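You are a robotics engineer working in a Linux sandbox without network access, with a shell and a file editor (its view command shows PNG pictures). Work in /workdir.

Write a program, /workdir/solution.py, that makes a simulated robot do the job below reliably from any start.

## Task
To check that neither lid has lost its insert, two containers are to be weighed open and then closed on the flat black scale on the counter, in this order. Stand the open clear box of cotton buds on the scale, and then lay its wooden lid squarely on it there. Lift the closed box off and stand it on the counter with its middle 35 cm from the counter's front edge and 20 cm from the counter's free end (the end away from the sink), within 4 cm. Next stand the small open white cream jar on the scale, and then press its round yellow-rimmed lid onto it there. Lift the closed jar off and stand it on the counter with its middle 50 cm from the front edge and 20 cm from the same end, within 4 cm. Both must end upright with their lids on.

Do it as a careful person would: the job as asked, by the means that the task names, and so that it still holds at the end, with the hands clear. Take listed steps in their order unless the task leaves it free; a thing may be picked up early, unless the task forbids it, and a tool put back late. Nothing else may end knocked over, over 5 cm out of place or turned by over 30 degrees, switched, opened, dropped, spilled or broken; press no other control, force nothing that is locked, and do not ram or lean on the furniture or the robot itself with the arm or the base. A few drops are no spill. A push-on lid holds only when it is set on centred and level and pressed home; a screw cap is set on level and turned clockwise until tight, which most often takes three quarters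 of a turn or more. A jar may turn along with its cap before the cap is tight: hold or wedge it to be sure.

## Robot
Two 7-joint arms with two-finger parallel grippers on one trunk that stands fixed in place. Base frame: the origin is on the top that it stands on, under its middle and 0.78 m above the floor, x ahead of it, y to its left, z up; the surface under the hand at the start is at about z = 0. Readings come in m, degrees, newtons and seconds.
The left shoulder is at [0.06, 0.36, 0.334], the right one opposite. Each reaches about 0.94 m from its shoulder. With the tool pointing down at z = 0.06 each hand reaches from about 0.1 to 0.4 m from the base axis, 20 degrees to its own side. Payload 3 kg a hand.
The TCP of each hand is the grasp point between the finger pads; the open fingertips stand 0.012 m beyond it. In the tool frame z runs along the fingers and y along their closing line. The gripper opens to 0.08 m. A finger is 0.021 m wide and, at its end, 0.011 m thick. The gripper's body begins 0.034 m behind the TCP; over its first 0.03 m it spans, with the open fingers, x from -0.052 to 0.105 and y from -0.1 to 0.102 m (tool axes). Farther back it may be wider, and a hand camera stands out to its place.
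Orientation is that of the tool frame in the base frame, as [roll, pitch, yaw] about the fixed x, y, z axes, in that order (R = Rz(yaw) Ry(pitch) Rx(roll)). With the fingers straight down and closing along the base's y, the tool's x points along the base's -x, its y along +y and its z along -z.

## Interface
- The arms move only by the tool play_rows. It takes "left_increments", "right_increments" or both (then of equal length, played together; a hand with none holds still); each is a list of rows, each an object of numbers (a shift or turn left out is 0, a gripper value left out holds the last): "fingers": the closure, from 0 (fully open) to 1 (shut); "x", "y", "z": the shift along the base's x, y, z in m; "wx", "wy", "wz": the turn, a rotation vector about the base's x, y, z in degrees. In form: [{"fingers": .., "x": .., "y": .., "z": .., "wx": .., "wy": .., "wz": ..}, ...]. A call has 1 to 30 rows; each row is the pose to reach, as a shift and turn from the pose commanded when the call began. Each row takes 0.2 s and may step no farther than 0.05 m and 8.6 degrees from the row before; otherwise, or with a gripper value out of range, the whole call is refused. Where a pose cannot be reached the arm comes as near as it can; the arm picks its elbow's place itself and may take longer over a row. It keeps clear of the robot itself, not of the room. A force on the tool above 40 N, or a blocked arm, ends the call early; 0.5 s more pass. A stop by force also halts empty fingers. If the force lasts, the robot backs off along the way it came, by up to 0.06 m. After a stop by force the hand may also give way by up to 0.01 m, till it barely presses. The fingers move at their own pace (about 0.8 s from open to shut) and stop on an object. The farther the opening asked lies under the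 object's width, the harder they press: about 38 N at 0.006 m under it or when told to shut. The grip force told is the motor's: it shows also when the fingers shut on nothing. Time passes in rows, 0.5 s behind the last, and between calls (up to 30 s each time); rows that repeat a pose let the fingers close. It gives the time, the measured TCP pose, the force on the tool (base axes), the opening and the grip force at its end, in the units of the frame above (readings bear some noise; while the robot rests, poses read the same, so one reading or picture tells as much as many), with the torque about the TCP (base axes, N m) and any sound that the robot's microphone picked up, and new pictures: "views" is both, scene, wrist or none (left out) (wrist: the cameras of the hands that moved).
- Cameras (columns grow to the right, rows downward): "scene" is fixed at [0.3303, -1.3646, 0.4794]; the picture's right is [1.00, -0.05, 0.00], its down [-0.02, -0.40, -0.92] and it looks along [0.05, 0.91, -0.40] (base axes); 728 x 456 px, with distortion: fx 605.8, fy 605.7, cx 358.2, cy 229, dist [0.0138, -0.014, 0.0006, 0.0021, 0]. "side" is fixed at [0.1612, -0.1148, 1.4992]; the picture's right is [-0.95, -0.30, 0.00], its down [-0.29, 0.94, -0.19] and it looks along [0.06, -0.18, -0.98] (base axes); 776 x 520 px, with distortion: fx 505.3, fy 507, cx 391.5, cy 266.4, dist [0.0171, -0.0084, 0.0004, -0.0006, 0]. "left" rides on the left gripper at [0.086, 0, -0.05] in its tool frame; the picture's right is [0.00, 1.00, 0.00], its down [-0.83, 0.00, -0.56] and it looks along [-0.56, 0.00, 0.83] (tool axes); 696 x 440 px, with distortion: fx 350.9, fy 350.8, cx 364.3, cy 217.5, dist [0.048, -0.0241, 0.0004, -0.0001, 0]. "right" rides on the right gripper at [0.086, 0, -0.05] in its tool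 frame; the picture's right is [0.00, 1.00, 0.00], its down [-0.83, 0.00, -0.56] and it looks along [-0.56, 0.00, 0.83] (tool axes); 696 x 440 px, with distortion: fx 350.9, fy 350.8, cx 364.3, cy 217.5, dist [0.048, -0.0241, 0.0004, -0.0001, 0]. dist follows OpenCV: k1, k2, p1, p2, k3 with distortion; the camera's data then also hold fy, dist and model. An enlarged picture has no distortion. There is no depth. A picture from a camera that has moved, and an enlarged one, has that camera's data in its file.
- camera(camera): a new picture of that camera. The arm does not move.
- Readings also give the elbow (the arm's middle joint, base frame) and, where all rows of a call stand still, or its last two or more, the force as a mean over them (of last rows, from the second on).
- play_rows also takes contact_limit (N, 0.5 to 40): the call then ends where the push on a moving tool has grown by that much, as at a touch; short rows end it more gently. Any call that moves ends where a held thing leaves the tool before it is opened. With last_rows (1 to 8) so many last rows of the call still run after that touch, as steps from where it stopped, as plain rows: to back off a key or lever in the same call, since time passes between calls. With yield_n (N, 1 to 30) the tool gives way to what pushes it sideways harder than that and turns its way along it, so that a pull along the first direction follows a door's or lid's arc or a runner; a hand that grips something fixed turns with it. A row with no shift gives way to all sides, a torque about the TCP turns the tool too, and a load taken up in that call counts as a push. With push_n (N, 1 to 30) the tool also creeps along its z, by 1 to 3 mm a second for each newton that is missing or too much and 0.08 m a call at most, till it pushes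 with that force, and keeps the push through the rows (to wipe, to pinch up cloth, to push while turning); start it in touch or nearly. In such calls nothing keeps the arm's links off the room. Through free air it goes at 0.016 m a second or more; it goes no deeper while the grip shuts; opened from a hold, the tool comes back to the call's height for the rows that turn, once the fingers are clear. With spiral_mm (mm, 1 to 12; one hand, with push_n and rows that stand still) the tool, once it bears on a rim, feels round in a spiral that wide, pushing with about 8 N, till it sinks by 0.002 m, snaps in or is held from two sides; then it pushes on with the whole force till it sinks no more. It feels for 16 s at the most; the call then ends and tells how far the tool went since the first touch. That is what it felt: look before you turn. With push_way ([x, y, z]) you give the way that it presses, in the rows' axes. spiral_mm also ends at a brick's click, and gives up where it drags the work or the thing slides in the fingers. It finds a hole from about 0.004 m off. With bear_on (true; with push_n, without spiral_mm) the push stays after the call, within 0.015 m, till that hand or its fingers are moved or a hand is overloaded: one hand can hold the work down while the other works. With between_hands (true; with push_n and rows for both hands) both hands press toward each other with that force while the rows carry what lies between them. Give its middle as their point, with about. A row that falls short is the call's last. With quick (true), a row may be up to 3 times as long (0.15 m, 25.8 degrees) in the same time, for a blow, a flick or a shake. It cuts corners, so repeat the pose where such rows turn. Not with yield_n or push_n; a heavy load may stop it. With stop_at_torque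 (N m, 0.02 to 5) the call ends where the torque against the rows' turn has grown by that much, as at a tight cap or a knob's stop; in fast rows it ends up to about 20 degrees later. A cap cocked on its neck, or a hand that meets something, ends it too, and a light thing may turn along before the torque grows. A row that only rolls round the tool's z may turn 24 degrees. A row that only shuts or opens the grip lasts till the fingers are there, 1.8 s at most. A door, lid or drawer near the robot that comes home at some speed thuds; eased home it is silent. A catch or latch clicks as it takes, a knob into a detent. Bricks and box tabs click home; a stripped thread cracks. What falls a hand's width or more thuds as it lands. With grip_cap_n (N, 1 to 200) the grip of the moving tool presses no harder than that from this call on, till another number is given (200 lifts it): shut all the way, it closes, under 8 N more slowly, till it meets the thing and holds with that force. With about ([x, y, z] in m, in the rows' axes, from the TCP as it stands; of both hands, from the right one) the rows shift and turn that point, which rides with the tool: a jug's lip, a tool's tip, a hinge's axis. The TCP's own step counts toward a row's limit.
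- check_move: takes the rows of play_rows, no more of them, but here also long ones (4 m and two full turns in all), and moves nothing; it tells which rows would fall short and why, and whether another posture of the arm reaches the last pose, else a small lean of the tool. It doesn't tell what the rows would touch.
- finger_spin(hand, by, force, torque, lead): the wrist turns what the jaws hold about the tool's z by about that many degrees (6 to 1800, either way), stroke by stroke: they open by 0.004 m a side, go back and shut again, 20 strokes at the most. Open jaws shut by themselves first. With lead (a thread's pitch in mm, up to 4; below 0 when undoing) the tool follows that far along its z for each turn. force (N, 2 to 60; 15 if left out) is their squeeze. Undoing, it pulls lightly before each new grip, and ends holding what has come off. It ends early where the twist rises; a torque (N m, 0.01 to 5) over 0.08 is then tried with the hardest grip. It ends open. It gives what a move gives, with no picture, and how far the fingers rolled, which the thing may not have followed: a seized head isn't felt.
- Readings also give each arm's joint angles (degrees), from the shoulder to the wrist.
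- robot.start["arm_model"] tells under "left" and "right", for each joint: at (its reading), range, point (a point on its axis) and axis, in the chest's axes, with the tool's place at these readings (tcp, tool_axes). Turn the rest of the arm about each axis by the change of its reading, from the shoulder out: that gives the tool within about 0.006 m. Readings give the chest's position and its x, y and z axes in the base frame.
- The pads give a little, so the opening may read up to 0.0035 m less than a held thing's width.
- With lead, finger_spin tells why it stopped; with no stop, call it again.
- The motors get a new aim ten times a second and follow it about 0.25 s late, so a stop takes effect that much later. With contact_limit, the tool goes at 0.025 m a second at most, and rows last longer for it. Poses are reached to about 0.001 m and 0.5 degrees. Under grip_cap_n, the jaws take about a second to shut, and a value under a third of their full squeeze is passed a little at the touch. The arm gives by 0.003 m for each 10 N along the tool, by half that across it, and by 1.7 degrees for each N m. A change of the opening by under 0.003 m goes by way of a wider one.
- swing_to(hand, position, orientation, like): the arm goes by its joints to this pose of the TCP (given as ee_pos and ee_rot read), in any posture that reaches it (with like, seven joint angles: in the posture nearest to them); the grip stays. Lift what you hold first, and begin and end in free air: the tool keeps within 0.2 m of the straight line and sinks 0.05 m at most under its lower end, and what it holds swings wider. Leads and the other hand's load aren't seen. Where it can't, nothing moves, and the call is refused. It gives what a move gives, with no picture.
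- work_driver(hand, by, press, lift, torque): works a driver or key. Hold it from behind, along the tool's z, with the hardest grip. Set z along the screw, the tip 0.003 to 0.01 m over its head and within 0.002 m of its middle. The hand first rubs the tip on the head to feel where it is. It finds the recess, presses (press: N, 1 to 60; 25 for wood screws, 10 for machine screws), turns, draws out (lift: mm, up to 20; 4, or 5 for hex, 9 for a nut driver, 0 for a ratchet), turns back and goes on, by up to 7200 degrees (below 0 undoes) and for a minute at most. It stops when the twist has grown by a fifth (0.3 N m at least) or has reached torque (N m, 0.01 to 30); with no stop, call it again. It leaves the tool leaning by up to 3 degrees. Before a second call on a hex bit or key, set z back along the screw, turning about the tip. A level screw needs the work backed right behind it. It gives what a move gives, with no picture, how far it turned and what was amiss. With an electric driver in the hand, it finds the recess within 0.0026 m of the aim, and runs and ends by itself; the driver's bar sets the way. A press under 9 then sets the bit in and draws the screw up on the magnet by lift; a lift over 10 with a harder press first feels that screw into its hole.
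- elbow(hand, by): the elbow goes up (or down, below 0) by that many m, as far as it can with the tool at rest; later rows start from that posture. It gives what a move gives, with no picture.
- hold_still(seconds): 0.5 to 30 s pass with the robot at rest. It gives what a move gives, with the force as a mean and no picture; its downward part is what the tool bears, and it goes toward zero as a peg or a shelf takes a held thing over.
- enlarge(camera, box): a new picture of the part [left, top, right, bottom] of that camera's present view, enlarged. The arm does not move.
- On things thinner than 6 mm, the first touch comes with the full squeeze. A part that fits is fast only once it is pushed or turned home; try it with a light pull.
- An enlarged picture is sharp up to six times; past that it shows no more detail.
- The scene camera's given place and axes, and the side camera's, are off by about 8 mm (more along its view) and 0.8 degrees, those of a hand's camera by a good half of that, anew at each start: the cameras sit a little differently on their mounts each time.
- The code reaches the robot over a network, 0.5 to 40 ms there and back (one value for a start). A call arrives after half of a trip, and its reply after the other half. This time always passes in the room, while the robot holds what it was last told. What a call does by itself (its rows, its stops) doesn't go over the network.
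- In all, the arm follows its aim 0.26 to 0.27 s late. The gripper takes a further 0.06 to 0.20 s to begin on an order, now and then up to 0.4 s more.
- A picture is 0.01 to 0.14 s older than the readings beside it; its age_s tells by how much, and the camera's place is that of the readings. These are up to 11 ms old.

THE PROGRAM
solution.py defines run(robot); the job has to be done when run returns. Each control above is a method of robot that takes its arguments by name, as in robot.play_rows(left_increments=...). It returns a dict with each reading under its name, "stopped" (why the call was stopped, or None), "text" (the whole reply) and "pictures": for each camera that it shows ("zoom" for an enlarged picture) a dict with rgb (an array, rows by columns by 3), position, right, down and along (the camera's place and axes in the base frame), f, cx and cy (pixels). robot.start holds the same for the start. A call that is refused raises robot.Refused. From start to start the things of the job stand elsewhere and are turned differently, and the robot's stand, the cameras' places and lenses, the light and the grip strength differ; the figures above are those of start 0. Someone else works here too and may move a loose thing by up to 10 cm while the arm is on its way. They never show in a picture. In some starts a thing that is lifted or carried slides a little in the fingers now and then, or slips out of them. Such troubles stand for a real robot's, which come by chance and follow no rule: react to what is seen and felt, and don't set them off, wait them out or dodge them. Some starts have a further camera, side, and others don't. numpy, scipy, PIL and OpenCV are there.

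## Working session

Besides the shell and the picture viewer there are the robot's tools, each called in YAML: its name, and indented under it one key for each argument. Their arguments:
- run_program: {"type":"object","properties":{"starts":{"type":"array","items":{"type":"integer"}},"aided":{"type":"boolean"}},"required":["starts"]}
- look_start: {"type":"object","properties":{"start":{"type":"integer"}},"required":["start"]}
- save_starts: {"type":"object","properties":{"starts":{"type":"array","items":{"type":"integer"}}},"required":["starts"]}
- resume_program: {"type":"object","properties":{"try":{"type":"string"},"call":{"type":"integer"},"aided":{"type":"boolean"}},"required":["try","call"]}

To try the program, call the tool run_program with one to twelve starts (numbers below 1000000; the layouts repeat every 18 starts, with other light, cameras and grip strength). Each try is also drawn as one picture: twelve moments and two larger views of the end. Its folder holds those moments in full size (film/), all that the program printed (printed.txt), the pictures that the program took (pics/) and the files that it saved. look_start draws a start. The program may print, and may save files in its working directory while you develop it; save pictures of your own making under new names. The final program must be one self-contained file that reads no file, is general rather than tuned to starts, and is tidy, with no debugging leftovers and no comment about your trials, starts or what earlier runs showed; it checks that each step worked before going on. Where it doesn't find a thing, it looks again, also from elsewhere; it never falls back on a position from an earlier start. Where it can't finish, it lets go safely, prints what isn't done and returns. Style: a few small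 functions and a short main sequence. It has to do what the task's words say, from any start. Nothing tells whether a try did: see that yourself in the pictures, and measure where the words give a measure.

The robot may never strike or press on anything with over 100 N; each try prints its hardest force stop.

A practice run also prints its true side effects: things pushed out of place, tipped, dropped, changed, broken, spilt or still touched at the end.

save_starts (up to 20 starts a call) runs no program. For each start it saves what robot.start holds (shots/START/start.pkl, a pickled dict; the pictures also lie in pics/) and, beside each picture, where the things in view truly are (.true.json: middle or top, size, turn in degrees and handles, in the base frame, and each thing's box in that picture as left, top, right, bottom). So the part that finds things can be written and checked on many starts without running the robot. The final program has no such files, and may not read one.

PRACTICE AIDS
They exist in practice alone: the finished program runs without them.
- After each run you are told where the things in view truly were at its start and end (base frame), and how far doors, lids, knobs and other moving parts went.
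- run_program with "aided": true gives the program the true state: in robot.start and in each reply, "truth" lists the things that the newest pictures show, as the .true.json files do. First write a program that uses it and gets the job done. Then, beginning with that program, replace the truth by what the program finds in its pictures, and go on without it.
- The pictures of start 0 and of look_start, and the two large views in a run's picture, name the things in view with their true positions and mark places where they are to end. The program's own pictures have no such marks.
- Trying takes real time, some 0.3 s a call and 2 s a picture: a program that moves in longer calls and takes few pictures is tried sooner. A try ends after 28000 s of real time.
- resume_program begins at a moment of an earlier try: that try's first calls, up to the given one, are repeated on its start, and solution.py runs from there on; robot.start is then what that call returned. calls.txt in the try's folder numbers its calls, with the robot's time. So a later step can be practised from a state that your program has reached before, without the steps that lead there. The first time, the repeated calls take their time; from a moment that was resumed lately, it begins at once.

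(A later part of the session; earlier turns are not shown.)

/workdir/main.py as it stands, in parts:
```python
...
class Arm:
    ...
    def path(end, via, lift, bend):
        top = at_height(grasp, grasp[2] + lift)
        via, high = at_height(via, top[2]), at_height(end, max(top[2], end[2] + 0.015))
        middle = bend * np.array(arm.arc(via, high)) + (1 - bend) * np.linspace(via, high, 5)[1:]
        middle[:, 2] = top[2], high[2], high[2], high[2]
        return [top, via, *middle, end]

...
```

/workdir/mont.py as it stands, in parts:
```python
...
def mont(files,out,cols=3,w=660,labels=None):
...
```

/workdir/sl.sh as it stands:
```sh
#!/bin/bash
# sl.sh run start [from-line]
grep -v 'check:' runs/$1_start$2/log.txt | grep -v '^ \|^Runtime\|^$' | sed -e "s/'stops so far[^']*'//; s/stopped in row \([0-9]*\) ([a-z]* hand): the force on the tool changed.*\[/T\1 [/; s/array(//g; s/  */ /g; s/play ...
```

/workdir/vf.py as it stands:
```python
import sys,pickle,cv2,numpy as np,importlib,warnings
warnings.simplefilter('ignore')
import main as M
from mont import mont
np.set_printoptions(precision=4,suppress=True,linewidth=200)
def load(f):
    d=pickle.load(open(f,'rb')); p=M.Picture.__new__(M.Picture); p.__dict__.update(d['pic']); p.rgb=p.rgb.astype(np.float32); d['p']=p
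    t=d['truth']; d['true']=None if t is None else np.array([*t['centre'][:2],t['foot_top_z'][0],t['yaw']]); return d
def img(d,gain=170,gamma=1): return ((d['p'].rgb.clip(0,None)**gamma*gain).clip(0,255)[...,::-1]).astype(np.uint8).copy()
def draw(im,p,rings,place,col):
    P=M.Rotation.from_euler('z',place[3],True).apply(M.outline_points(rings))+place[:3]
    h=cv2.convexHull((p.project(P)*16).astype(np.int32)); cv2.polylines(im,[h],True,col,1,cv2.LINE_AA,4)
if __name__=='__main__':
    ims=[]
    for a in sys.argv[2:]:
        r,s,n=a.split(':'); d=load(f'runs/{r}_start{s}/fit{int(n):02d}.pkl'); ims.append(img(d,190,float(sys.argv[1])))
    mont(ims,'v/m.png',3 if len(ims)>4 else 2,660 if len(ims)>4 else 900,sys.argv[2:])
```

run_program:
  starts: [306,301,304,308]
  aided: true

```text
start 306: the program ran to its end; ended at 695 s after 323 calls; force stops 0; side effects: none; picture: runs/046_start306/film.png
truly, at the start (base frame, m): cotton bud box middle [0.472, -0.376, 0.02], turned -174.0 degrees; bathroom scale pan top [0.27, -0.572, 0.024], turned 0.0 degrees; cotton bud box lid middle [0.625, -0.608, 0.006], turned -57.0 degrees; bathroom counter top [0.32, -0.215, 0.0], turned 0.0 degrees; body butter jar middle [0.138, -0.136, 0.025], turned 95.0 degrees; soap pump middle [0.414, -0.08, 0.165], slid to -0.0 (shut 0.0, open 0.016); soap pump collar middle [0.43, -0.08, 0.076], turned 0.0 degrees; tilting mirror glass middle [0.6, 0.03, 0.19], turned to 0.0 degrees (shut 0.0, open 40.0); soap dispenser middle [0.43, -0.08, 0.068], turned 0.0 degrees; tumbler middle [0.5, -0.2, 0.046], turned -90.0 degrees; toothpaste tube middle [0.63, -0.15, 0.083], turned -90.0 degrees; stand mirror middle [0.6, 0.03, 0.097], turned 0.0 degrees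; lid middle [0.61, -0.29, 0.202], turned -90.0 degrees; bathroom scale middle [0.27, -0.59, 0.012], turned 0.0 degrees; plastic cup middle [0.28, 0.035, 0.05], turned -90.0 degrees; mouthwash bottle middle [0.61, -0.29, 0.107], turned -90.0 degrees
truly, at the end (base frame, m): cotton bud box middle [0.472, -0.376, 0.02], turned -174.0 degrees; bathroom scale pan top [0.27, -0.572, 0.024], turned 0.0 degrees; cotton bud box lid middle [0.625, -0.608, 0.006], turned -57.0 degrees; bathroom counter top [0.32, -0.215, 0.0], turned 0.0 degrees; body butter jar middle [0.437, -0.853, 0.025], turned 95.0 degrees; ceiling light switch middle [0.51, 0.609, 0.427], turned to 7.0 degrees (shut -7.0, open 7.0); mirror light switch middle [0.56, 0.609, 0.427], turned to 7.0 degrees (shut -7.0, open 7.0); lid middle [0.61, -0.29, 0.202], turned -90.0 degrees; hair dryer plug middle [0.51, 0.608, 0.17], turned 0.0 degrees; soap pump middle [0.414, -0.08, 0.165], slid to -0.0 (shut 0.0, open 0.016)
truly, parts that move: soap pump slides from 0 (shut) to 16 (open) mm: -0 at the start, -0 to -0 on the way, -0 at the end; tilting mirror glass turns from 0 (shut) to 40 (open) degrees: 0 at the start, 0 to 0 on the way, 0 at the end; conditioner bottle flip lid turns from 0 (shut) to 150 (open) degrees: -0 at the start, -0 to -0 on the way, -0 at the end; ceiling light switch turns from -7 (shut) to 7 (open) degrees: 7 at the start, 7 to 7 on the way, 7 at the end; mirror light switch turns from -7 (shut) to 7 (open) degrees: 7 at the start, 7 to 7 on the way, 7 at the end; fan switch turns from -7 (shut) to 7 (open) degrees: -7 at the start, -7 to -7 on the way, -7 at the end; right upper drawer slides from 0 (shut) to 410 (open) mm: 0 at the start, 0 to 0 on the way, 0 at the end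; left upper drawer slides from 0 (shut) to 410 (open) mm: 0 at the start, 0 to 0 on the way, 0 at the end
Looking again: fixture.
Looking again: the jar or its lid is not found.
Looking again: fixture.
Looking again: the jar or its lid is not found.
Looking again: fixture.
Looking again: the jar or its lid is not found.
Both containers were weighed open and closed, and stand shut at their places.

start 301: the program ran to its end; ended at 662 s after 381 calls; force stops 0; side effects: none; picture: runs/046_start301/film.png
truly, at the start (base frame, m): cotton bud box middle [0.494, 0.19, 0.02], turned -153.0 degrees; bathroom scale pan top [0.27, 0.028, 0.024], turned 0.0 degrees; cotton bud box lid middle [0.489, 0.067, 0.006], turned 14.0 degrees; bathroom counter top [0.32, 0.385, 0.0], turned 0.0 degrees; body butter jar middle [-0.014, 0.14, 0.025], turned -138.0 degrees; lid middle [0.61, 0.31, 0.202], turned -90.0 degrees; conditioner bottle flip lid middle [0.61, -0.16, 0.2], turned to -0.0 degrees (shut 0.0, open 150.0); mouthwash bottle middle [0.61, 0.31, 0.107], turned -90.0 degrees; conditioner bottle middle [0.61, -0.16, 0.097], turned -90.0 degrees; succulent middle [0.635, -0.36, 0.053], turned -90.0 degrees; cotton bud middle [0.489, 0.204, 0.006], turned -153.0 degrees; cotton bud middle [0.497, 0.188, 0.006], turned -153.0 degrees; cotton bud middle [0.49, 0.198, 0.006], turned -154.0 degrees; cotton bud middle [0.498, 0.182, 0.006], turned -153.0 degrees; cotton bud middle [0.491, 0.192, 0.006], turned -154.0 degrees; cotton bud middle [0.505, 0.173, 0.006], turned -154.0 degrees
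truly, at the end (base frame, m): cotton bud box middle [0.494, 0.19, 0.02], turned -153.0 degrees; bathroom scale pan top [0.27, 0.028, 0.024], turned 0.0 degrees; cotton bud box lid middle [0.489, 0.067, 0.006], turned 14.0 degrees; bathroom counter top [0.32, 0.385, 0.0], turned 0.0 degrees; body butter jar middle [0.277, 0.006, 0.049], turned -138.0 degrees; soap pump middle [0.414, 0.52, 0.165], slid to -0.0 (shut 0.0, open 0.016); lid middle [0.61, 0.31, 0.202], turned -90.0 degrees; soap pump collar middle [0.43, 0.52, 0.076], turned 0.0 degrees
truly, parts that move: conditioner bottle flip lid turns from 0 (shut) to 150 (open) degrees: -0 at the start, -0 to -0 on the way, -0 at the end; soap pump slides from 0 (shut) to 16 (open) mm: -0 at the start, -0 to -0 on the way, -0 at the end; tilting mirror glass turns from 0 (shut) to 40 (open) degrees: 0 at the start, 0 to 0 on the way, 0 at the end; right upper drawer slides from 0 (shut) to 410 (open) mm: 0 at the start, 0 to 0 on the way, 0 at the end; right lower drawer slides from 0 (shut) to 410 (open) mm: 0 at the start, 0 to 0 on the way, 0 at the end
Looking again: fixture.
Looking again: the jar or its lid is not found.
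Looking again: the jar or its lid is not found.
Looking again: the jar or its lid is not found.
Looking again: the jar or its lid is not found.
Looking again: the jar or its lid is not found.
Looking again: the jar or its lid is not found.
Looking again: the jar or its lid is not found.
CRASH ')
                         ^^^^^^^^^^^^^^^^^^^^^^^^^^^^^^^^^^^^^^^
RuntimeError: too many troubles

start 304: the program ran to its end; ended at 719 s after 296 calls; force stops 0; side effects: none; picture: runs/046_start304/film.png
truly, at the start (base frame, m): cotton bud box middle [0.489, 0.22, 0.02], turned -110.0 degrees; bathroom scale pan top [0.27, 0.028, 0.024], turned 0.0 degrees; cotton bud box lid middle [0.643, 0.035, 0.006], turned -65.0 degrees; bathroom counter top [0.32, 0.385, 0.0], turned 0.0 degrees; body butter jar middle [0.167, 0.222, 0.025], turned -130.0 degrees; conditioner bottle flip lid middle [0.61, -0.16, 0.2], turned to -0.0 degrees (shut 0.0, open 150.0); lid middle [0.61, 0.31, 0.202], turned -90.0 degrees; conditioner bottle middle [0.61, -0.16, 0.097], turned -90.0 degrees; mouthwash bottle middle [0.61, 0.31, 0.107], turned -90.0 degrees; lid middle [0.51, -0.06, 0.005], turned 0.0 degrees; succulent middle [0.635, -0.36, 0.053], turned -90.0 degrees; toothpaste tube middle [0.63, 0.45, 0.083], turned -90.0 degrees; tumbler middle [0.5, 0.4, 0.046], turned -90.0 degrees; soap pump middle [0.414, 0.52, 0.165], slid to -0.0 (shut 0.0, open 0.016); cotton bud middle [0.514, 0.211, 0.006], turned -110.0 degrees; cotton bud middle [0.509, 0.215, 0.006], turned -110.0 degrees
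truly, at the end (base frame, m): cotton bud box middle [0.489, 0.22, 0.02], turned -110.0 degrees; bathroom scale pan top [0.27, 0.028, 0.024], turned 0.0 degrees; cotton bud box lid middle [0.643, 0.035, 0.006], turned -65.0 degrees; bathroom counter top [0.32, 0.385, 0.0], turned 0.0 degrees; body butter jar middle [0.268, 0.007, 0.049], turned -130.0 degrees; soap pump middle [0.414, 0.52, 0.165], slid to -0.0 (shut 0.0, open 0.016); lid middle [0.61, 0.31, 0.202], turned -90.0 degrees; soap pump collar middle [0.43, 0.52, 0.076], turned 0.0 degrees
truly, parts that move: conditioner bottle flip lid turns from 0 (shut) to 150 (open) degrees: -0 at the start, -0 to -0 on the way, -0 at the end; soap pump slides from 0 (shut) to 16 (open) mm: -0 at the start, -0 to -0 on the way, -0 at the end; tilting mirror glass turns from 0 (shut) to 40 (open) degrees: 0 at the start, 0 to 0 on the way, 0 at the end
Looking again: fixture.
Looking again: the jar or its lid is not found.
Looking again: fixture.
Looking again: fixture.
Looking again: the jar or its lid is not found.
Looking again: the jar or its lid is not found.
Looking again: the jar or its lid is not found.
Looking again: the jar or its lid is not found.
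CRASH ')
                         ^^^^^^^^^^^^^^^^^^^^^^^^^^^^^^^^^^^^^^^
RuntimeError: too many troubles

start 308: the program ran to its end; ended at 836 s after 313 calls; force stops 0; side effects: none; picture: runs/046_start308/film.png
truly, at the start (base frame, m): cotton bud box middle [0.475, 0.11, 0.02], turned 0.0 degrees; bathroom scale pan top [0.27, -0.072, 0.024], turned 0.0 degrees; cotton bud box lid middle [0.643, -0.014, 0.006], turned -104.0 degrees; bathroom counter top [0.32, 0.285, 0.0], turned 0.0 degrees; body butter jar middle [0.173, 0.153, 0.025], turned 118.0 degrees; lid middle [0.61, 0.21, 0.202], turned -90.0 degrees; conditioner bottle flip lid middle [0.61, -0.26, 0.2], turned to -0.0 degrees (shut 0.0, open 150.0); mouthwash bottle middle [0.61, 0.21, 0.107], turned -90.0 degrees; conditioner bottle middle [0.61, -0.26, 0.097], turned -90.0 degrees; cotton bud middle [0.477, 0.124, 0.006], turned 0.0 degrees; cotton bud middle [0.477, 0.107, 0.006], turned 0.0 degrees; cotton bud middle [0.475, 0.119, 0.006], turned 0.0 degrees; cotton bud middle [0.475, 0.136, 0.006], turned 0.0 degrees; cotton bud middle [0.473, 0.13, 0.006], turned 0.0 degrees; cotton bud middle [0.473, 0.113, 0.006], turned 0.0 degrees; cotton bud middle [0.475, 0.101, 0.006], turned 0.0 degrees
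truly, at the end (base frame, m): cotton bud box middle [0.475, 0.11, 0.02], turned 0.0 degrees; bathroom scale pan top [0.27, -0.072, 0.024], turned 0.0 degrees; cotton bud box lid middle [0.643, -0.014, 0.006], turned -104.0 degrees; bathroom counter top [0.32, 0.285, 0.0], turned 0.0 degrees; body butter jar middle [0.27, -0.089, 0.049], turned 118.0 degrees; lid middle [0.305, -0.173, 0.029], turned 42.0 degrees; bathroom scale middle [0.27, -0.09, 0.012], turned 0.0 degrees; cotton bud middle [0.475, 0.084, 0.006], turned 0.0 degrees; cotton bud middle [0.477, 0.09, 0.006], turned 0.0 degrees; conditioner bottle middle [0.61, -0.26, 0.097], turned -90.0 degrees; cotton bud middle [0.473, 0.096, 0.006], turned 0.0 degrees; cotton bud middle [0.475, 0.101, 0.006], turned 0.0 degrees; cotton bud middle [0.477, 0.107, 0.006], turned 0.0 degrees; cotton bud middle [0.473, 0.113, 0.006], turned 0.0 degrees; cotton bud middle [0.475, 0.119, 0.006], turned 0.0 degrees; cotton bud middle [0.477, 0.124, 0.006], turned 0.0 degrees
truly, parts that move: conditioner bottle flip lid turns from 0 (shut) to 150 (open) degrees: -0 at the start, -0 to -0 on the way, -0 at the end; soap pump slides from 0 (shut) to 16 (open) mm: -0 at the start, -0 to -0 on the way, -0 at the end; tilting mirror glass turns from 0 (shut) to 40 (open) degrees: 0 at the start, 0 to 0 on the way, 0 at the end
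Looking again: fixture.
Looking again: the yellow lid was not under the fingers.
Looking again: the yellow lid was not under the fingers.
Looking again: the yellow lid was not under the fingers.
Looking again: the yellow lid was not under the fingers.
Looking again: the yellow lid was not under the fingers.
Looking again: the yellow lid was not under the fingers.
Looking again: the yellow lid was not under the fingers.
CRASH ')
                         ^^^^^^^^^^^^^^^^^^^^^^^^^^^^^^^^^^^^^^^
RuntimeError: too many troubles
```

```bash
cd /workdir && cp main.py solution.py; for s in 306 301 304 308; do echo == $s; W=230 ./sl.sh 046 $s | grep -v 'settle\| pr \|plan ' | awk '/FIXTURE/{f=1} f' | awk '!/ fit /{if(p!="")print p; p=""; print} / fit /{p=$0}' | sed "s/wall.*'sca'/sca/; s/'woo.*'box': [^]]*]//; s/} \[.*//" | head -48; done
```

```text
== 306
[61|130s] FIXTURE (0.0116-0.0041j)
[63|132s] TROUBLE fixture
[81|166s] detect jar 14 0.18 [ 0.466 -0.598 0.012 0. ]
[81|166s] survey [-0.064 -1.053] sca: [0.276, -0.588, 0.0, 0.0], 'yel': [0.292, -0.6, 0.067, 0.0]
[81|166s] move yellow lid
[84|186s] detect yellow lid 1 0.80 [ 0.288 -0.596 0.067 0. ]
[84|186s] fit 58 yellow lid [ 0.2879 -0.5968 0.0674 0. ] share 0.32 err [-2.1 1.2 7.4] yaw -1.0 tilt 13
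[84|186s] TILTED yellow lid
[87|191s] move yellow lid
[90|195s] detect yellow lid 1 0.81 [ 0.2879 -0.5968 0.0674 0. ]
[90|195s] fit 60 yellow lid [ 0.2878 -0.5969 0.0674 0. ] share 0.36 err [-2.2 1.1 7.4] yaw -1.0 tilt 13
[90|195s] TILTED yellow lid
[99|207s] grip right 1 0.0712 22.8 [ 0.2878 -0.5975 0.0764 -20.3 0. ]
[104|220s] detect yellow lid 1 0.88 [ 0.436 -0.853 0. 0. ]
[104|220s] fit 63 yellow lid [ 0.4368 -0.852 0. 0. ] share 0.96 err [-0.2 -0. 0. ] yaw -34.0 tilt 0
[107|227s] TROUBLE the jar or its lid is not found
[120|252s] survey [-0.063 -1.052] sca: [0.277, -0.588, 0.0, 0.0], 'yel': [0.437, -0.852, 0.0, 0.0], 'jar': [0.275, -0.594, 0.024, 0.0]
[120|252s] put_lid_on jar
[123|269s] detect jar 1 0.83 [ 0.275 -0.592 0.024 0. ]
[123|269s] fit 80 jar [ 0.2752 -0.5915 0.024 0. ] share 0.94 err [0.2 0.5 0. ] yaw 85.0 tilt 0
[124|276s] detect yellow lid 1 0.91 [ 0.435 -0.852 0. 0. ]
[124|276s] fit 83 yellow lid [ 0.4371 -0.8519 0. 0. ] share 0.96 err [0.1 0.1 0. ] yaw -34.0 tilt 0
[136|290s] grip right 1 0.0711 22.4 [ 0.4378 -0.8523 0.0137 14.8021 0.3 ]
[137|294s] fit 85 yellow lid [ 0.2733 -0.5938 0.0938 15.2998] share 0.72 err [-0.7 0.2 0.8] yaw -19.7 tilt 0
[137|294s] FIXTURE (-0.0051-0.015j)
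[139|297s] TROUBLE fixture
[157|330s] detect jar 14 0.19 [ 0.276 -0.576 0.012 0. ]
[157|330s] survey [-0.062 -1.052] sca: [0.274, -0.592, 0.0, 0.0], 'yel': [0.272, -0.612, 0.067, 0.0]
[157|330s] move yellow lid
[160|349s] detect yellow lid 1 0.67 [ 0.27 -0.608 0.067 0. ]
[160|349s] fit 87 yellow lid [ 0.2698 -0.612 0.0756 0. ] share 0.36 err [-1.2 -1. 17.6] yaw -34.0 tilt 14
[160|349s] TILTED yellow lid
[163|355s] move yellow lid
[166|360s] detect yellow lid 1 0.82 [ 0.2698 -0.614 0.0756 0. ]
[166|360s] fit 89 yellow lid [ 0.2697 -0.6125 0.0761 0. ] share 0.38 err [-1.3 -1.5 18.1] yaw -34.0 tilt 14
[166|360s] TILTED yellow lid
[170|368s] grip right 1 0.0707 22.5 [ 0.2696 -0.613 0.084 75.1984 0.3 ]
[175|382s] detect yellow lid 1 0.90 [ 0.438 -0.852 0. 0. ]
[175|382s] fit 92 yellow lid [ 0.4396 -0.8504 0. 0. ] share 0.93 err [-0.4 0.6 0. ] yaw 11.0 tilt 0
[178|390s] TROUBLE the jar or its lid is not found
[193|418s] survey [-0.062 -1.053] sca: [0.274, -0.588, 0.0, 0.0], 'yel': [0.44, -0.85, 0.0, 0.0], 'jar': [0.276, -0.594, 0.024, 0.0]
[193|418s] put_lid_on jar
[196|434s] detect jar 1 0.82 [ 0.276 -0.592 0.024 0. ]
[196|434s] fit 109 jar [ 0.2751 -0.5913 0.024 0. ] share 0.88 err [1.1 0.7 0. ] yaw 85.0 tilt 0
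[197|440s] detect yellow lid 1 0.90 [ 0.438 -0.85 0. 0. ]
[197|440s] fit 112 yellow lid [ 0.4398 -0.8504 0. 0. ] share 0.96 err [-0.2 0.6 0. ] yaw 11.0 tilt 0
[204|451s] grip right 1 0.0709 22.8 [ 0.4399 -0.8503 0.0147 15.1 0. ]
[205|455s] fit 114 yellow lid [ 0.275 -0.5936 0.0922 15.1 ] share 0.78 err [-1. 0.4 0.2] yaw 32.1 tilt 0
== 301
[204|219s] FIXTURE (-0.0197-0.0025j)
[206|221s] TROUBLE fixture
[231|268s] detect yellow lid 20 0.31 [ 0.214 -0.008 0.055 0. ]
[231|268s] survey [-0.06 -0.45] sca: [0.276, 0.008, 0.0, 0.0], 'jar': [0.278, 0.006, 0.024, 0.0]
[231|268s] TROUBLE the jar or its lid is not found
[253|323s] detect yellow lid 20 0.30 [ 0.215 -0.008 0.055 0. ]
[253|323s] survey [-0.063 -0.45 ] sca: [0.277, 0.008, 0.0, 0.0], 'jar': [0.279, 0.006, 0.024, 0.0]
[253|323s] TROUBLE the jar or its lid is not found
[273|378s] detect yellow lid 18 0.31 [ 0.214 -0.008 0.055 0. ]
[273|378s] survey [-0.062 -0.45 ] sca: [0.274, 0.008, 0.0, 0.0], 'jar': [0.278, 0.006, 0.024, 0.0]
[273|378s] TROUBLE the jar or its lid is not found
[295|433s] detect yellow lid 20 0.31 [ 0.214 -0.006 0.055 0. ]
[295|433s] survey [-0.062 -0.45 ] sca: [0.274, 0.008, 0.0, 0.0], 'jar': [0.278, 0.006, 0.024, 0.0]
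[295|433s] TROUBLE the jar or its lid is not found
[317|491s] detect yellow lid 20 0.30 [ 0.214 -0.008 0.055 0. ]
[317|491s] survey [-0.062 -0.45 ] sca: [0.274, 0.008, 0.0, 0.0], 'jar': [0.278, 0.006, 0.024, 0.0]
[317|491s] TROUBLE the jar or its lid is not found
[337|546s] detect yellow lid 18 0.30 [ 0.214 -0.008 0.055 0. ]
[337|546s] survey [-0.062 -0.45 ] sca: [0.274, 0.008, 0.0, 0.0], 'jar': [0.278, 0.006, 0.024, 0.0]
[337|546s] TROUBLE the jar or its lid is not found
[359|603s] detect yellow lid 20 0.31 [ 0.214 -0.008 0.055 0. ]
[359|603s] survey [-0.062 -0.45 ] sca: [0.274, 0.008, 0.0, 0.0], 'jar': [0.278, 0.006, 0.024, 0.0]
[359|603s] TROUBLE the jar or its lid is not found
[381|662s] detect yellow lid 20 0.30 [ 0.214 -0.008 0.055 0. ]
[381|662s] survey [-0.062 -0.45 ] sca: [0.274, 0.008, 0.0, 0.0], 'jar': [0.278, 0.006, 0.024, 0.0]
[381|662s] TROUBLE the jar or its lid is not found
[381|662s] CRASH Traceback (most recent call last):
[381|662s] end
== 304
[61|137s] FIXTURE (-0.0013-0.0097j)
[63|139s] TROUBLE fixture
[88|186s] detect jar 20 0.13 [0.234 0.116 0.012 0. ]
[88|186s] survey [-0.068 -0.45 ] sca: [0.272, 0.008, 0.0, 0.0], 'yel': [0.268, -0.008, 0.067, 0.0]
[88|186s] move yellow lid
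[91|213s] detect yellow lid 1 0.70 [ 0.268 -0.002 0.067 0. ]
[91|213s] fit 58 yellow lid [ 0.2672 -0.007 0.0732 0. ] share 0.58 err [-0.8 -1. 10.2] yaw 0.0 tilt 12
[91|213s] TILTED yellow lid
[94|220s] move yellow lid
[97|226s] detect yellow lid 1 0.84 [ 0.2672 -0.007 0.0732 0. ]
[97|226s] fit 60 yellow lid [ 0.267 -0.007 0.0742 0. ] share 0.55 err [-1. -1. 11.2] yaw 0.0 tilt 12
[97|226s] TILTED yellow lid
[102|234s] grip right 1 0.0701 24.0 [ 0.2671 -0.0069 0.082 78.799 -0.2 ]
[107|248s] detect yellow lid 1 0.88 [ 0.43 -0.25 0. 0. ]
[107|248s] fit 63 yellow lid [ 0.4326 -0.2499 0. 0. ] share 1.00 err [-0.4 0.1 0. ] yaw 63.0 tilt 0
[110|253s] TROUBLE the jar or its lid is not found
[132|293s] survey [-0.067 -0.45 ] sca: [0.269, 0.008, 0.0, 0.0], 'yel': [0.429, -0.25, 0.0, 0.0], 'jar': [0.267, 0.006, 0.024, 0.0]
[132|293s] put_lid_on jar
[135|318s] detect jar 1 0.65 [0.269 0.008 0.024 0. ]
[135|318s] fit 80 jar [0.2683 0.0077 0.024 0. ] share 0.95 err [0.3 0.7 0. ] yaw -50.0 tilt 0
[136|325s] detect yellow lid 1 0.88 [ 0.431 -0.252 0. 0. ]
[136|325s] fit 83 yellow lid [ 0.4328 -0.2501 0. 0. ] share 0.96 err [-0.2 -0.1 0. ] yaw 63.0 tilt 0
[141|334s] grip right 1 0.0707 24.1 [ 0.4326 -0.2503 0.0146 45.1007 -0.2 ]
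[142|338s] fit 85 yellow lid [ 0.2678 0.0059 0.0922 44.7997] share 1.00 err [-0.2 -0.1 0.2] yaw -72.2 tilt 0
[142|338s] FIXTURE (0.0235+0.0071j)
[144|340s] TROUBLE fixture
[167|384s] detect yellow lid 18 0.43 [0.355 0.034 0.012 0. ]
[167|384s] survey [-0.067 -0.45 ] sca: [0.269, 0.008, 0.0, 0.0], 'yel': [0.355, 0.032, 0.024, 0.0], 'jar': [0.267, 0.006, 0.024, 0.0]
[167|384s] put_lid_on jar
[171|410s] detect jar 1 0.69 [0.269 0.006 0.024 0. ]
[171|410s] fit 102 jar [0.2686 0.0064 0.024 0. ] share 0.95 err [ 0.6 -0.6 0. ] yaw -50.0 tilt 0
[172|416s] detect yellow lid 1 0.53 [0.359 0.034 0.024 0. ]
[172|416s] fit 105 yellow lid [0.3569 0.0341 0.024 0. ] share 0.55 err [-0.1 -0.9 0. ] yaw 84.0 tilt 180
[181|428s] grip left 1 0.0704 23.8 [ 0.3571 0.0345 0.0386 -164.9986 0.4 ]
[182|432s] fit 107 yellow lid [ 0.2671 0.006 0.0919 -164.9997] share 0.47 err [ 0.1 -1. -0.1] yaw -81.0 tilt 179
[182|432s] FIXTURE (0.0082-0.0025j)
[184|434s] TROUBLE fixture
[210|486s] detect yellow lid 20 0.31 [0.275 0.002 0.055 0. ]
[210|486s] detect jar 20 0.14 [0.233 0.116 0.012 0. ]
[210|486s] survey [-0.067 -0.45 ] sca: [0.269, 0.008, 0.0, 0.0]
[210|486s] TROUBLE the jar or its lid is not found
[232|546s] detect yellow lid 20 0.28 [0.274 0.004 0.055 0. ]
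[232|546s] detect jar 20 0.12 [0.232 0.118 0.012 0. ]
[232|546s] survey [-0.07 -0.45] sca: [0.27, 0.008, 0.0, 0.0]
[232|546s] TROUBLE the jar or its lid is not found
[252|601s] detect yellow lid 18 0.27 [0.275 0.004 0.055 0. ]
[252|601s] detect jar 18 0.13 [0.311 0.12 0.012 0. ]
[252|601s] survey [-0.069 -0.45 ] sca: [0.271, 0.008, 0.0, 0.0]
== 308
[63|141s] FIXTURE (0.0095-0.0219j)
[65|144s] TROUBLE fixture
[90|190s] detect yellow lid 20 0.45 [ 0.303 -0.17 0.012 0. ]
[90|190s] survey [-0.069 -0.546] sca: [0.271, -0.088, 0.0, 0.0], 'yel': [0.305, -0.17, 0.024, 0.0], 'jar': [0.269, -0.086, 0.024, 0.0]
[90|190s] put_lid_on jar
[90|190s] drag yellow lid
[92|224s] detect yellow lid 1 0.56 [ 0.305 -0.17 0.024 0. ]
[92|224s] fit 59 yellow lid [ 0.3045 -0.1724 0.024 0. ] share 0.74 err [-0.5 0.6 0. ] yaw -42.0 tilt 180
[93|226s] grip left 1 0.0 23.9 [ 0.3108 -0.1746 0.1222 -90.0005 0.1 ]
[95|231s] TROUBLE the yellow lid was not under the fingers
[120|278s] detect yellow lid 18 0.44 [ 0.304 -0.17 0.012 0. ]
[120|278s] survey [-0.068 -0.549] sca: [0.272, -0.088, 0.0, 0.0], 'yel': [0.304, -0.168, 0.024, 0.0], 'jar': [0.27, -0.086, 0.024, 0.0]
[120|278s] put_lid_on jar
[120|278s] drag yellow lid
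[122|308s] detect yellow lid 1 0.56 [ 0.304 -0.17 0.024 0. ]
[122|308s] fit 62 yellow lid [ 0.305 -0.1726 0.024 0. ] share 0.71 err [0. 0.4 0. ] yaw -42.0 tilt 180
[123|310s] grip left 1 0.0001 24.4 [ 0.3109 -0.1717 0.1235 -75.2 0. ]
[125|315s] TROUBLE the yellow lid was not under the fingers
[152|366s] detect yellow lid 20 0.45 [ 0.305 -0.17 0.012 0. ]
[152|366s] survey [-0.067 -0.546] sca: [0.273, -0.088, 0.0, 0.0], 'yel': [0.305, -0.168, 0.024, 0.0], 'jar': [0.269, -0.086, 0.024, 0.0]
[152|366s] put_lid_on jar
[152|366s] drag yellow lid
[154|395s] detect yellow lid 1 0.57 [ 0.305 -0.17 0.024 0. ]
[154|395s] fit 65 yellow lid [ 0.3046 -0.1725 0.024 0. ] share 0.74 err [-0.4 0.5 0. ] yaw -42.0 tilt 180
[155|398s] grip left 1 0.0001 21.1 [ 0.3098 -0.1735 0.1215 -90.2 0.1 ]
[157|403s] TROUBLE the yellow lid was not under the fingers
[184|453s] detect yellow lid 20 0.45 [ 0.304 -0.172 0.012 0. ]
[184|453s] survey [-0.066 -0.546] sca: [0.27, -0.088, 0.0, 0.0], 'yel': [0.304, -0.168, 0.024, 0.0], 'jar': [0.27, -0.086, 0.024, 0.0]
[184|453s] put_lid_on jar
[184|453s] drag yellow lid
[186|486s] detect yellow lid 1 0.56 [ 0.304 -0.17 0.024 0. ]
[186|486s] fit 68 yellow lid [ 0.3048 -0.1725 0.024 0. ] share 0.69 err [-0.2 0.5 0. ] yaw -42.0 tilt 180
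[187|488s] grip left 1 0.0 24.9 [ 0.3079 -0.1681 0.1229 -75. -0.1 ]
[189|494s] TROUBLE the yellow lid was not under the fingers
[214|540s] detect yellow lid 18 0.44 [ 0.305 -0.17 0.012 0. ]
[214|540s] survey [-0.069 -0.549] sca: [0.271, -0.088, 0.0, 0.0], 'yel': [0.305, -0.17, 0.024, 0.0], 'jar': [0.269, -0.086, 0.024, 0.0]
[214|540s] put_lid_on jar
[214|540s] drag yellow lid
[216|569s] detect yellow lid 1 0.57 [ 0.305 -0.17 0.024 0. ]
[216|569s] fit 71 yellow lid [ 0.3047 -0.1726 0.024 0. ] share 0.75 err [-0.3 0.4 0. ] yaw -42.0 tilt 180
[217|571s] grip left 1 0.0 23.7 [ 0.3094 -0.1741 0.1225 -90.0003 -0.1 ]
[219|577s] TROUBLE the yellow lid was not under the fingers
[246|628s] detect yellow lid 20 0.45 [ 0.304 -0.17 0.012 0. ]
[246|628s] survey [-0.068 -0.546] sca: [0.272, -0.088, 0.0, 0.0], 'yel': [0.304, -0.168, 0.024, 0.0], 'jar': [0.27, -0.086, 0.024, 0.0]
[246|628s] put_lid_on jar
[246|628s] drag yellow lid
[248|656s] detect yellow lid 1 0.56 [ 0.304 -0.17 0.024 0. ]
[248|656s] fit 74 yellow lid [ 0.3048 -0.1726 0.024 0. ] share 0.74 err [-0.2 0.4 0. ] yaw -42.0 tilt 180
```

```bash
cd /workdir && cat vd.py mont.py; ls runs/046_start301/pics | head -60 | tr '\n' ' '
```

```text
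from vf import *
ims=[]
for a in sys.argv[2:]:
    r,s,n=a.split(':'); d=load(f'runs/{r}_start{s}/fit{int(n):02d}.pkl'); im=img(d,190,float(sys.argv[1]))
    draw(im,d['p'],M.OUTLINES[d['outline']],d['out'][0],(0,0,255))
    if d['true'] is not None: draw(im,d['p'],M.OUTLINES[d['outline']],d['true'],(0,255,0))
    ims.append(im[20:400,140:590])
mont(ims,'v/m.png',3 if len(ims)>4 else 2,660 if len(ims)>4 else 800,sys.argv[2:])
import sys,cv2,numpy as np
def mont(files,out,cols=3,w=660,labels=None):
    ims=[]
    for i,f in enumerate(files):
        im=cv2.imread(f) if isinstance(f,str) else f
        if im is None: im=np.zeros((440,696,3),np.uint8)
        h=int(im.shape[0]*w/im.shape[1]); im=cv2.resize(im,(w,h),interpolation=cv2.INTER_AREA if w<im.shape[1] else cv2.INTER_CUBIC)
        l=labels[i] if labels else (f[-32:] if isinstance(f,str) else str(i))
        cv2.putText(im,l,(4,14),0,0.45,(0,255,255),1)
        ims.append(im)
    H=max(i.shape[0] for i in ims)
    ims=[np.pad(i,((0,H-i.shape[0]),(0,0),(0,0))) for i in ims]
    while len(ims)%cols: ims.append(np.zeros_like(ims[0]))
    cv2.imwrite(out,np.vstack([np.hstack(ims[i:i+cols]) for i in range(0,len(ims),cols)]))
if __name__=='__main__':
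    mont(sys.argv[4:],sys.argv[1],int(sys.argv[2]),int(sys.argv[3]))
000_left.json 000_left.png 000_right.json 000_right.png 000_scene.json 000_scene.png 000_side.json 000_side.png 006_left.json 006_left.png 008_right.json 008_right.png 011_left.json 011_left.png 012_left.json 012_left.png 014_left.json 014_left.png 015_left.json 015_left.png 016_left.json 016_left.png 017_left.json 017_left.png 019_left.json 019_left.png 020_left.json 020_left.png 021_left.json 021_left.png 023_left.json 023_left.png 024_left.json 024_left.png 025_left.json 025_left.png 028_right.json 028_right.png 030_right.json 030_right.png 031_right.json 031_right.png 032_right.json 032_right.png 034_right.json 034_right.png 035_right.json 035_right.png 036_right.json 036_right.png 038_right.json 038_right.png 185_left.json 185_left.png 201_left.json 201_left.png 208_left.json 208_left.png 210_left.json 210_left.png 
```

```bash
cd /workdir && python3 - <<'E'
import glob,re,os
n=0;k=0
for d in sorted(glob.glob('runs/0[2-4]*_start*')):
    if d.startswith('runs/046'): continue
    p=d+'/log.txt'
    if not os.path.exists(p): continue
    L=open(p).read().split('\n'); n+=1
    last=''
    for i,l in enumerate(L):
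        m=re.search(r'\] (stand_on_scale|put_lid_on|move|drag) (.*)',l)
        if m: last=m.group(1)+' '+m.group(2)
        if 'left the tool' in l and 'play_rows' in l:
            k+=1
            pos=re.search(r'\[(-?[\d.]+, -?[\d.]+, -?[\d.]+)\]',l.split('play_rows')[1]).group(1)
            end='CRASH' if any('CRASH' in x for x in L) else 'ok'
            print(d[5:],last,pos,end)
print(n,k)
E
```

```text
027_start129 move jar 0.1763, -0.229, 0.0966 ok
027_start134 put_lid_on box 0.3482, -0.1657, 0.0987 ok
035_start151 put_lid_on box 0.4009, 0.0609, 0.101 ok
035_start158 put_lid_on box 0.5405, -0.0512, 0.0599 ok
035_start161 put_lid_on box 0.3189, -0.076, 0.1001 ok
035_start161 put_lid_on box 0.4139, -0.0276, 0.0647 ok
035_start162 move jar 0.1637, -0.216, 0.0767 ok
035_start179 move box 0.4477, 0.0616, 0.0643 ok
038_start154 move box 0.4435, 0.0586, 0.065 CRASH
038_start154 move wooden lid 0.4381, -0.3532, 0.0268 CRASH
038_start159 put_lid_on box 0.4685, 0.0317, 0.0726 ok
038_start159 move box 0.2829, -0.1943, 0.0635 ok
038_start159 move box 0.2774, -0.1199, 0.0654 ok
038_start159 put_lid_on box 0.4134, -0.1691, 0.0623 ok
039_start160 move wooden lid 0.4066, -0.1466, 0.0959 CRASH
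039_start160 put_lid_on box 0.416, -0.1691, 0.0578 CRASH
039_start160 move wooden lid 0.3576, -0.0602, 0.0952 CRASH
039_start171 put_lid_on box 0.3877, -0.2537, 0.0725 ok
040_start221 move jar 0.2788, 0.1055, 0.0775 ok
040_start222 move jar 0.1588, -0.16, 0.0954 ok
040_start230 move box 0.43, 0.0253, 0.0643 ok
043_start248 put_lid_on box 0.4698, -0.0639, 0.0859 ok
043_start248 put_lid_on jar 0.4027, -0.1334, 0.0984 ok
045_start306 put_lid_on box 0.479, -0.5527, 0.0626 CRASH
045_start306 put_lid_on jar 0.2791, -0.588, 0.1072 CRASH
67 25
```

```bash
cd /workdir && ls runs/046_start301/pics | sed -n '60,140p' | grep png | tr '\n' ' '; ls runs/046_start301/film
```

```text
210_left.png 224_left.png 231_left.png 232_left.png 234_left.png 235_left.png 236_left.png 237_left.png 238_left.png 239_left.png 240_left.png 242_left.png 243_left.png 244_left.png 246_right.png 247_right.png 248_right.png 250_right.png 251_right.png 252_right.png 253_right.png 254_right.png 256_left.png 258_left.png 259_left.png 260_left.png 261_left.png 262_left.png 263_left.png 264_left.png 265_left.png 266_left.png 269_right.png 270_right.png 271_right.png 272_right.png 273_right.png 274_right.png 275_right.png 276_right.png 278_right.png 00_0s.png
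01_25s.png
02_40s.png
03_80s.png
04_139s.png
05_183s.png
06_219s.png
07_286s.png
08_345s.png
09_454s.png
10_540s.png
11_662s.png
```

```bash
cd /workdir && python3 - <<'E'
import cv2
from mont import mont
from vf import *
ims=[]
for f in ['runs/046_start301/pics/238_left.png','runs/046_start301/pics/242_left.png','runs/046_start301/pics/253_right.png']:
    ims.append(cv2.imread(f))
for r,s,n in (('046',304,105),('046',308,59),('046',304,83)):
    d=load(f'runs/{r}_start{s}/fit{n:02d}.pkl'); ims.append(img(d,190,1.0))
mont(ims,'v/m.png',3,640)
E
```

```text
(no output)
```

View /workdir/v/m.png

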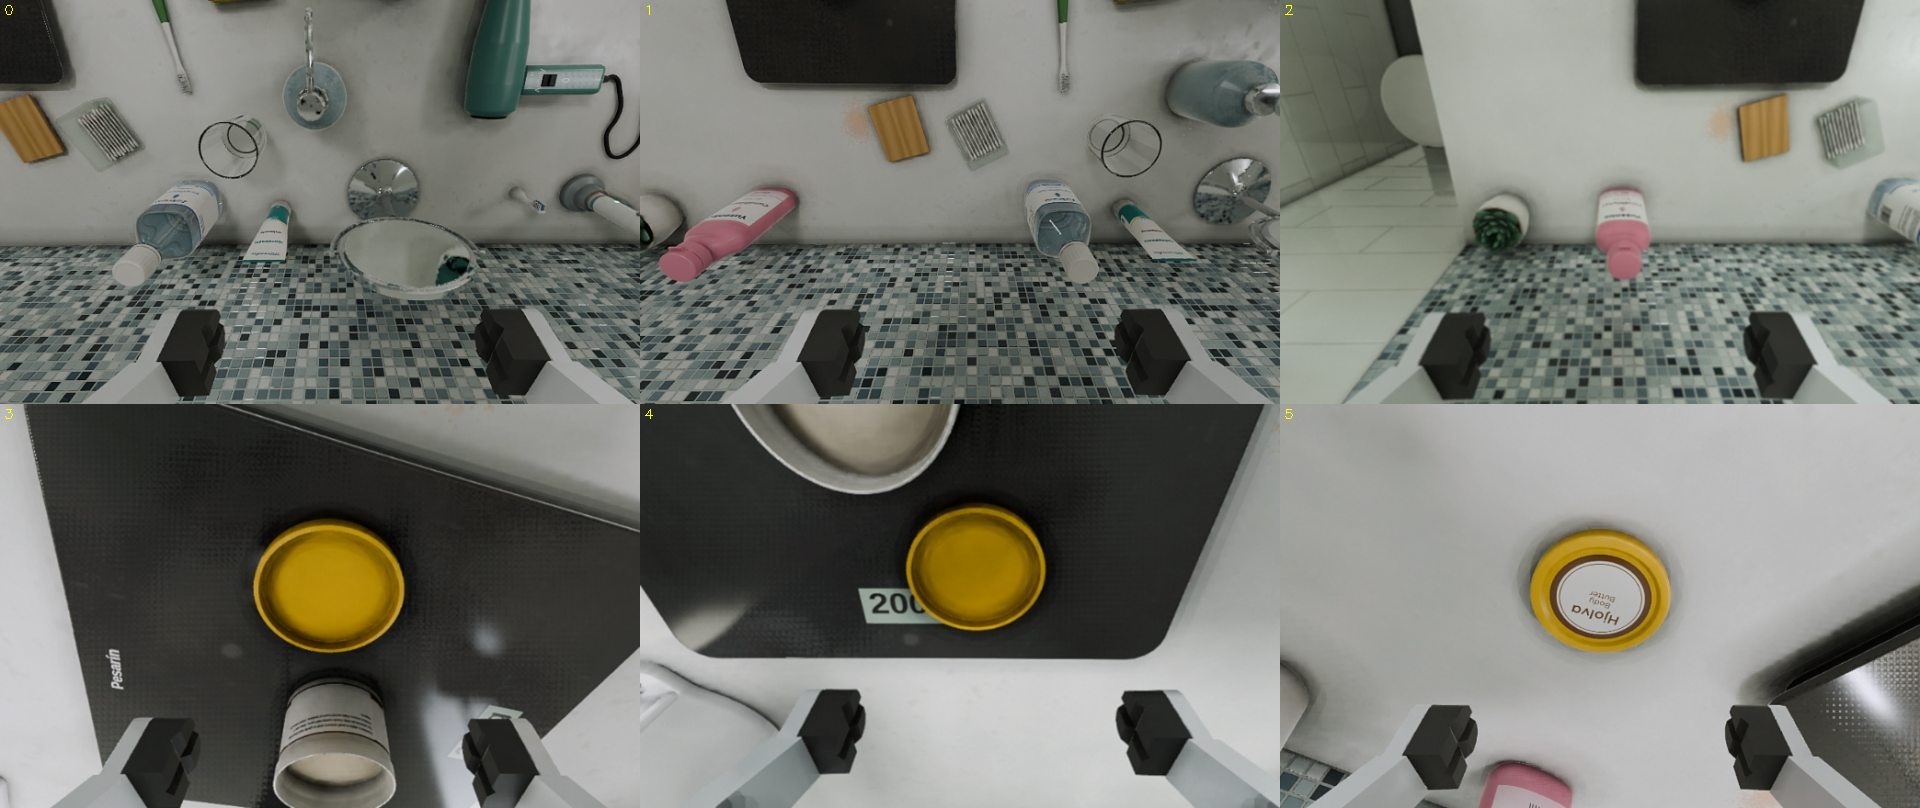

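```bash
cd /workdir && python3 - <<'E'
import cv2
from mont import mont
ims=[cv2.imread(f'runs/046_start301/pics/{n}.png') for n in ('231_left','232_left','234_left','246_right','248_right','250_right')]
mont(ims,'v/m.png',3,640)
E
```

```text
(no output)
```

View /workdir/v/m.png

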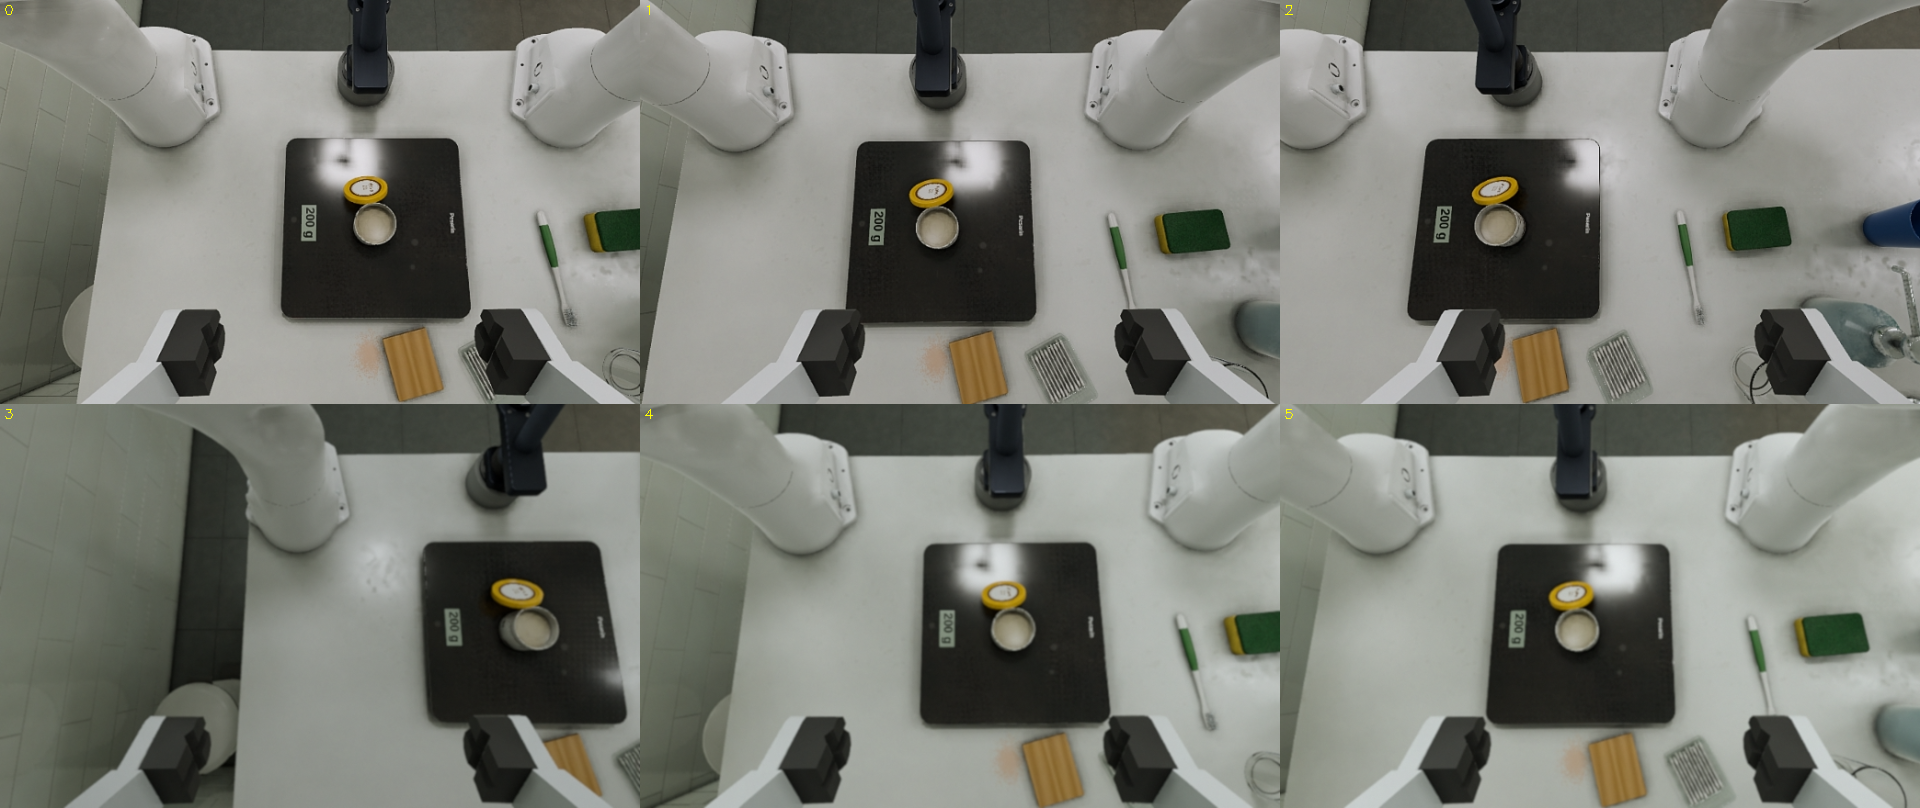

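```bash
cd /workdir && cat vf.py; grep -l 'read_survey\|strips' t*.py | tr '\n' ' '; cat t36.py | head -40; cat runs/046_start301/pics/231_left.json
```

```text
import sys,pickle,cv2,numpy as np,importlib,warnings
warnings.simplefilter('ignore')
import main as M
from mont import mont
np.set_printoptions(precision=4,suppress=True,linewidth=200)
def load(f):
    d=pickle.load(open(f,'rb')); p=M.Picture.__new__(M.Picture); p.__dict__.update(d['pic']); p.rgb=p.rgb.astype(np.float32); d['p']=p
    t=d['truth']; d['true']=None if t is None else np.array([*t['centre'][:2],t['foot_top_z'][0],t['yaw']]); return d
def img(d,gain=170,gamma=1): return ((d['p'].rgb.clip(0,None)**gamma*gain).clip(0,255)[...,::-1]).astype(np.uint8).copy()
def draw(im,p,rings,place,col):
    P=M.Rotation.from_euler('z',place[3],True).apply(M.outline_points(rings))+place[:3]
    h=cv2.convexHull((p.project(P)*16).astype(np.int32)); cv2.polylines(im,[h],True,col,1,cv2.LINE_AA,4)
if __name__=='__main__':
    ims=[]
    for a in sys.argv[2:]:
        r,s,n=a.split(':'); d=load(f'runs/{r}_start{s}/fit{int(n):02d}.pkl'); ims.append(img(d,190,float(sys.argv[1])))
    mont(ims,'v/m.png',3 if len(ims)>4 else 2,660 if len(ims)>4 else 900,sys.argv[2:])
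t7.py import glob,re,numpy as np
rows=[]
for f in sorted(glob.glob('runs/0*/log.txt')):
    if int(f[5:8])<27: continue
    L=[l for l in open(f) if 'check:' not in l]
    for i,l in enumerate(L):
        m=re.search(r'detect (.*?) 1 (\S+) \[(.*)\]',l)
        if not m: continue
        fits=[]
        for k in L[i+1:]:
            q=re.search(r'fit (\d+) (.*?) \[(.*?)\] share (\S+)',k)
            if not q: break
            fits.append(q)
        if len(fits)<2: rows.append((m[1],'none',f[5:-8],0,float(m[2]),0,0)); continue
        best=max(fits[1::2],key=lambda q:float(q[4]))
        d=np.linalg.norm(np.array(m[3].split(),float)[:2]-np.array(best[3].split(),float)[:2])
        rows.append((m[1],best[2],f[5:-8],best[1],float(m[2]),float(best[4]),round(d*1e3,1)))
for k in sorted({r[:2] for r in rows}):
    r=[x for x in rows if x[:2]==k]; print(k,len(r),np.median([x[4:] for x in r],0))
    for x in sorted(r,key=lambda x:x[5])[:10]: print('    low share',*x[2:])
    for x in sorted(r,key=lambda x:x[4])[:4]: print('    low score',*x[2:])
{"position": [0.3348, -0.0511, 0.556], "right": [-0.0045, 1.0, 0.0035], "down": [0.9826, 0.005, -0.1855], "along": [-0.1855, 0.0026, -0.9826], "f": 350.9, "cx": 364.3, "cy": 217.5, "fy": 350.8, "dist": [0.048, -0.0241, 0.0004, -0.0001, 0], "model": "radial", "age_s": 0.023}
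```

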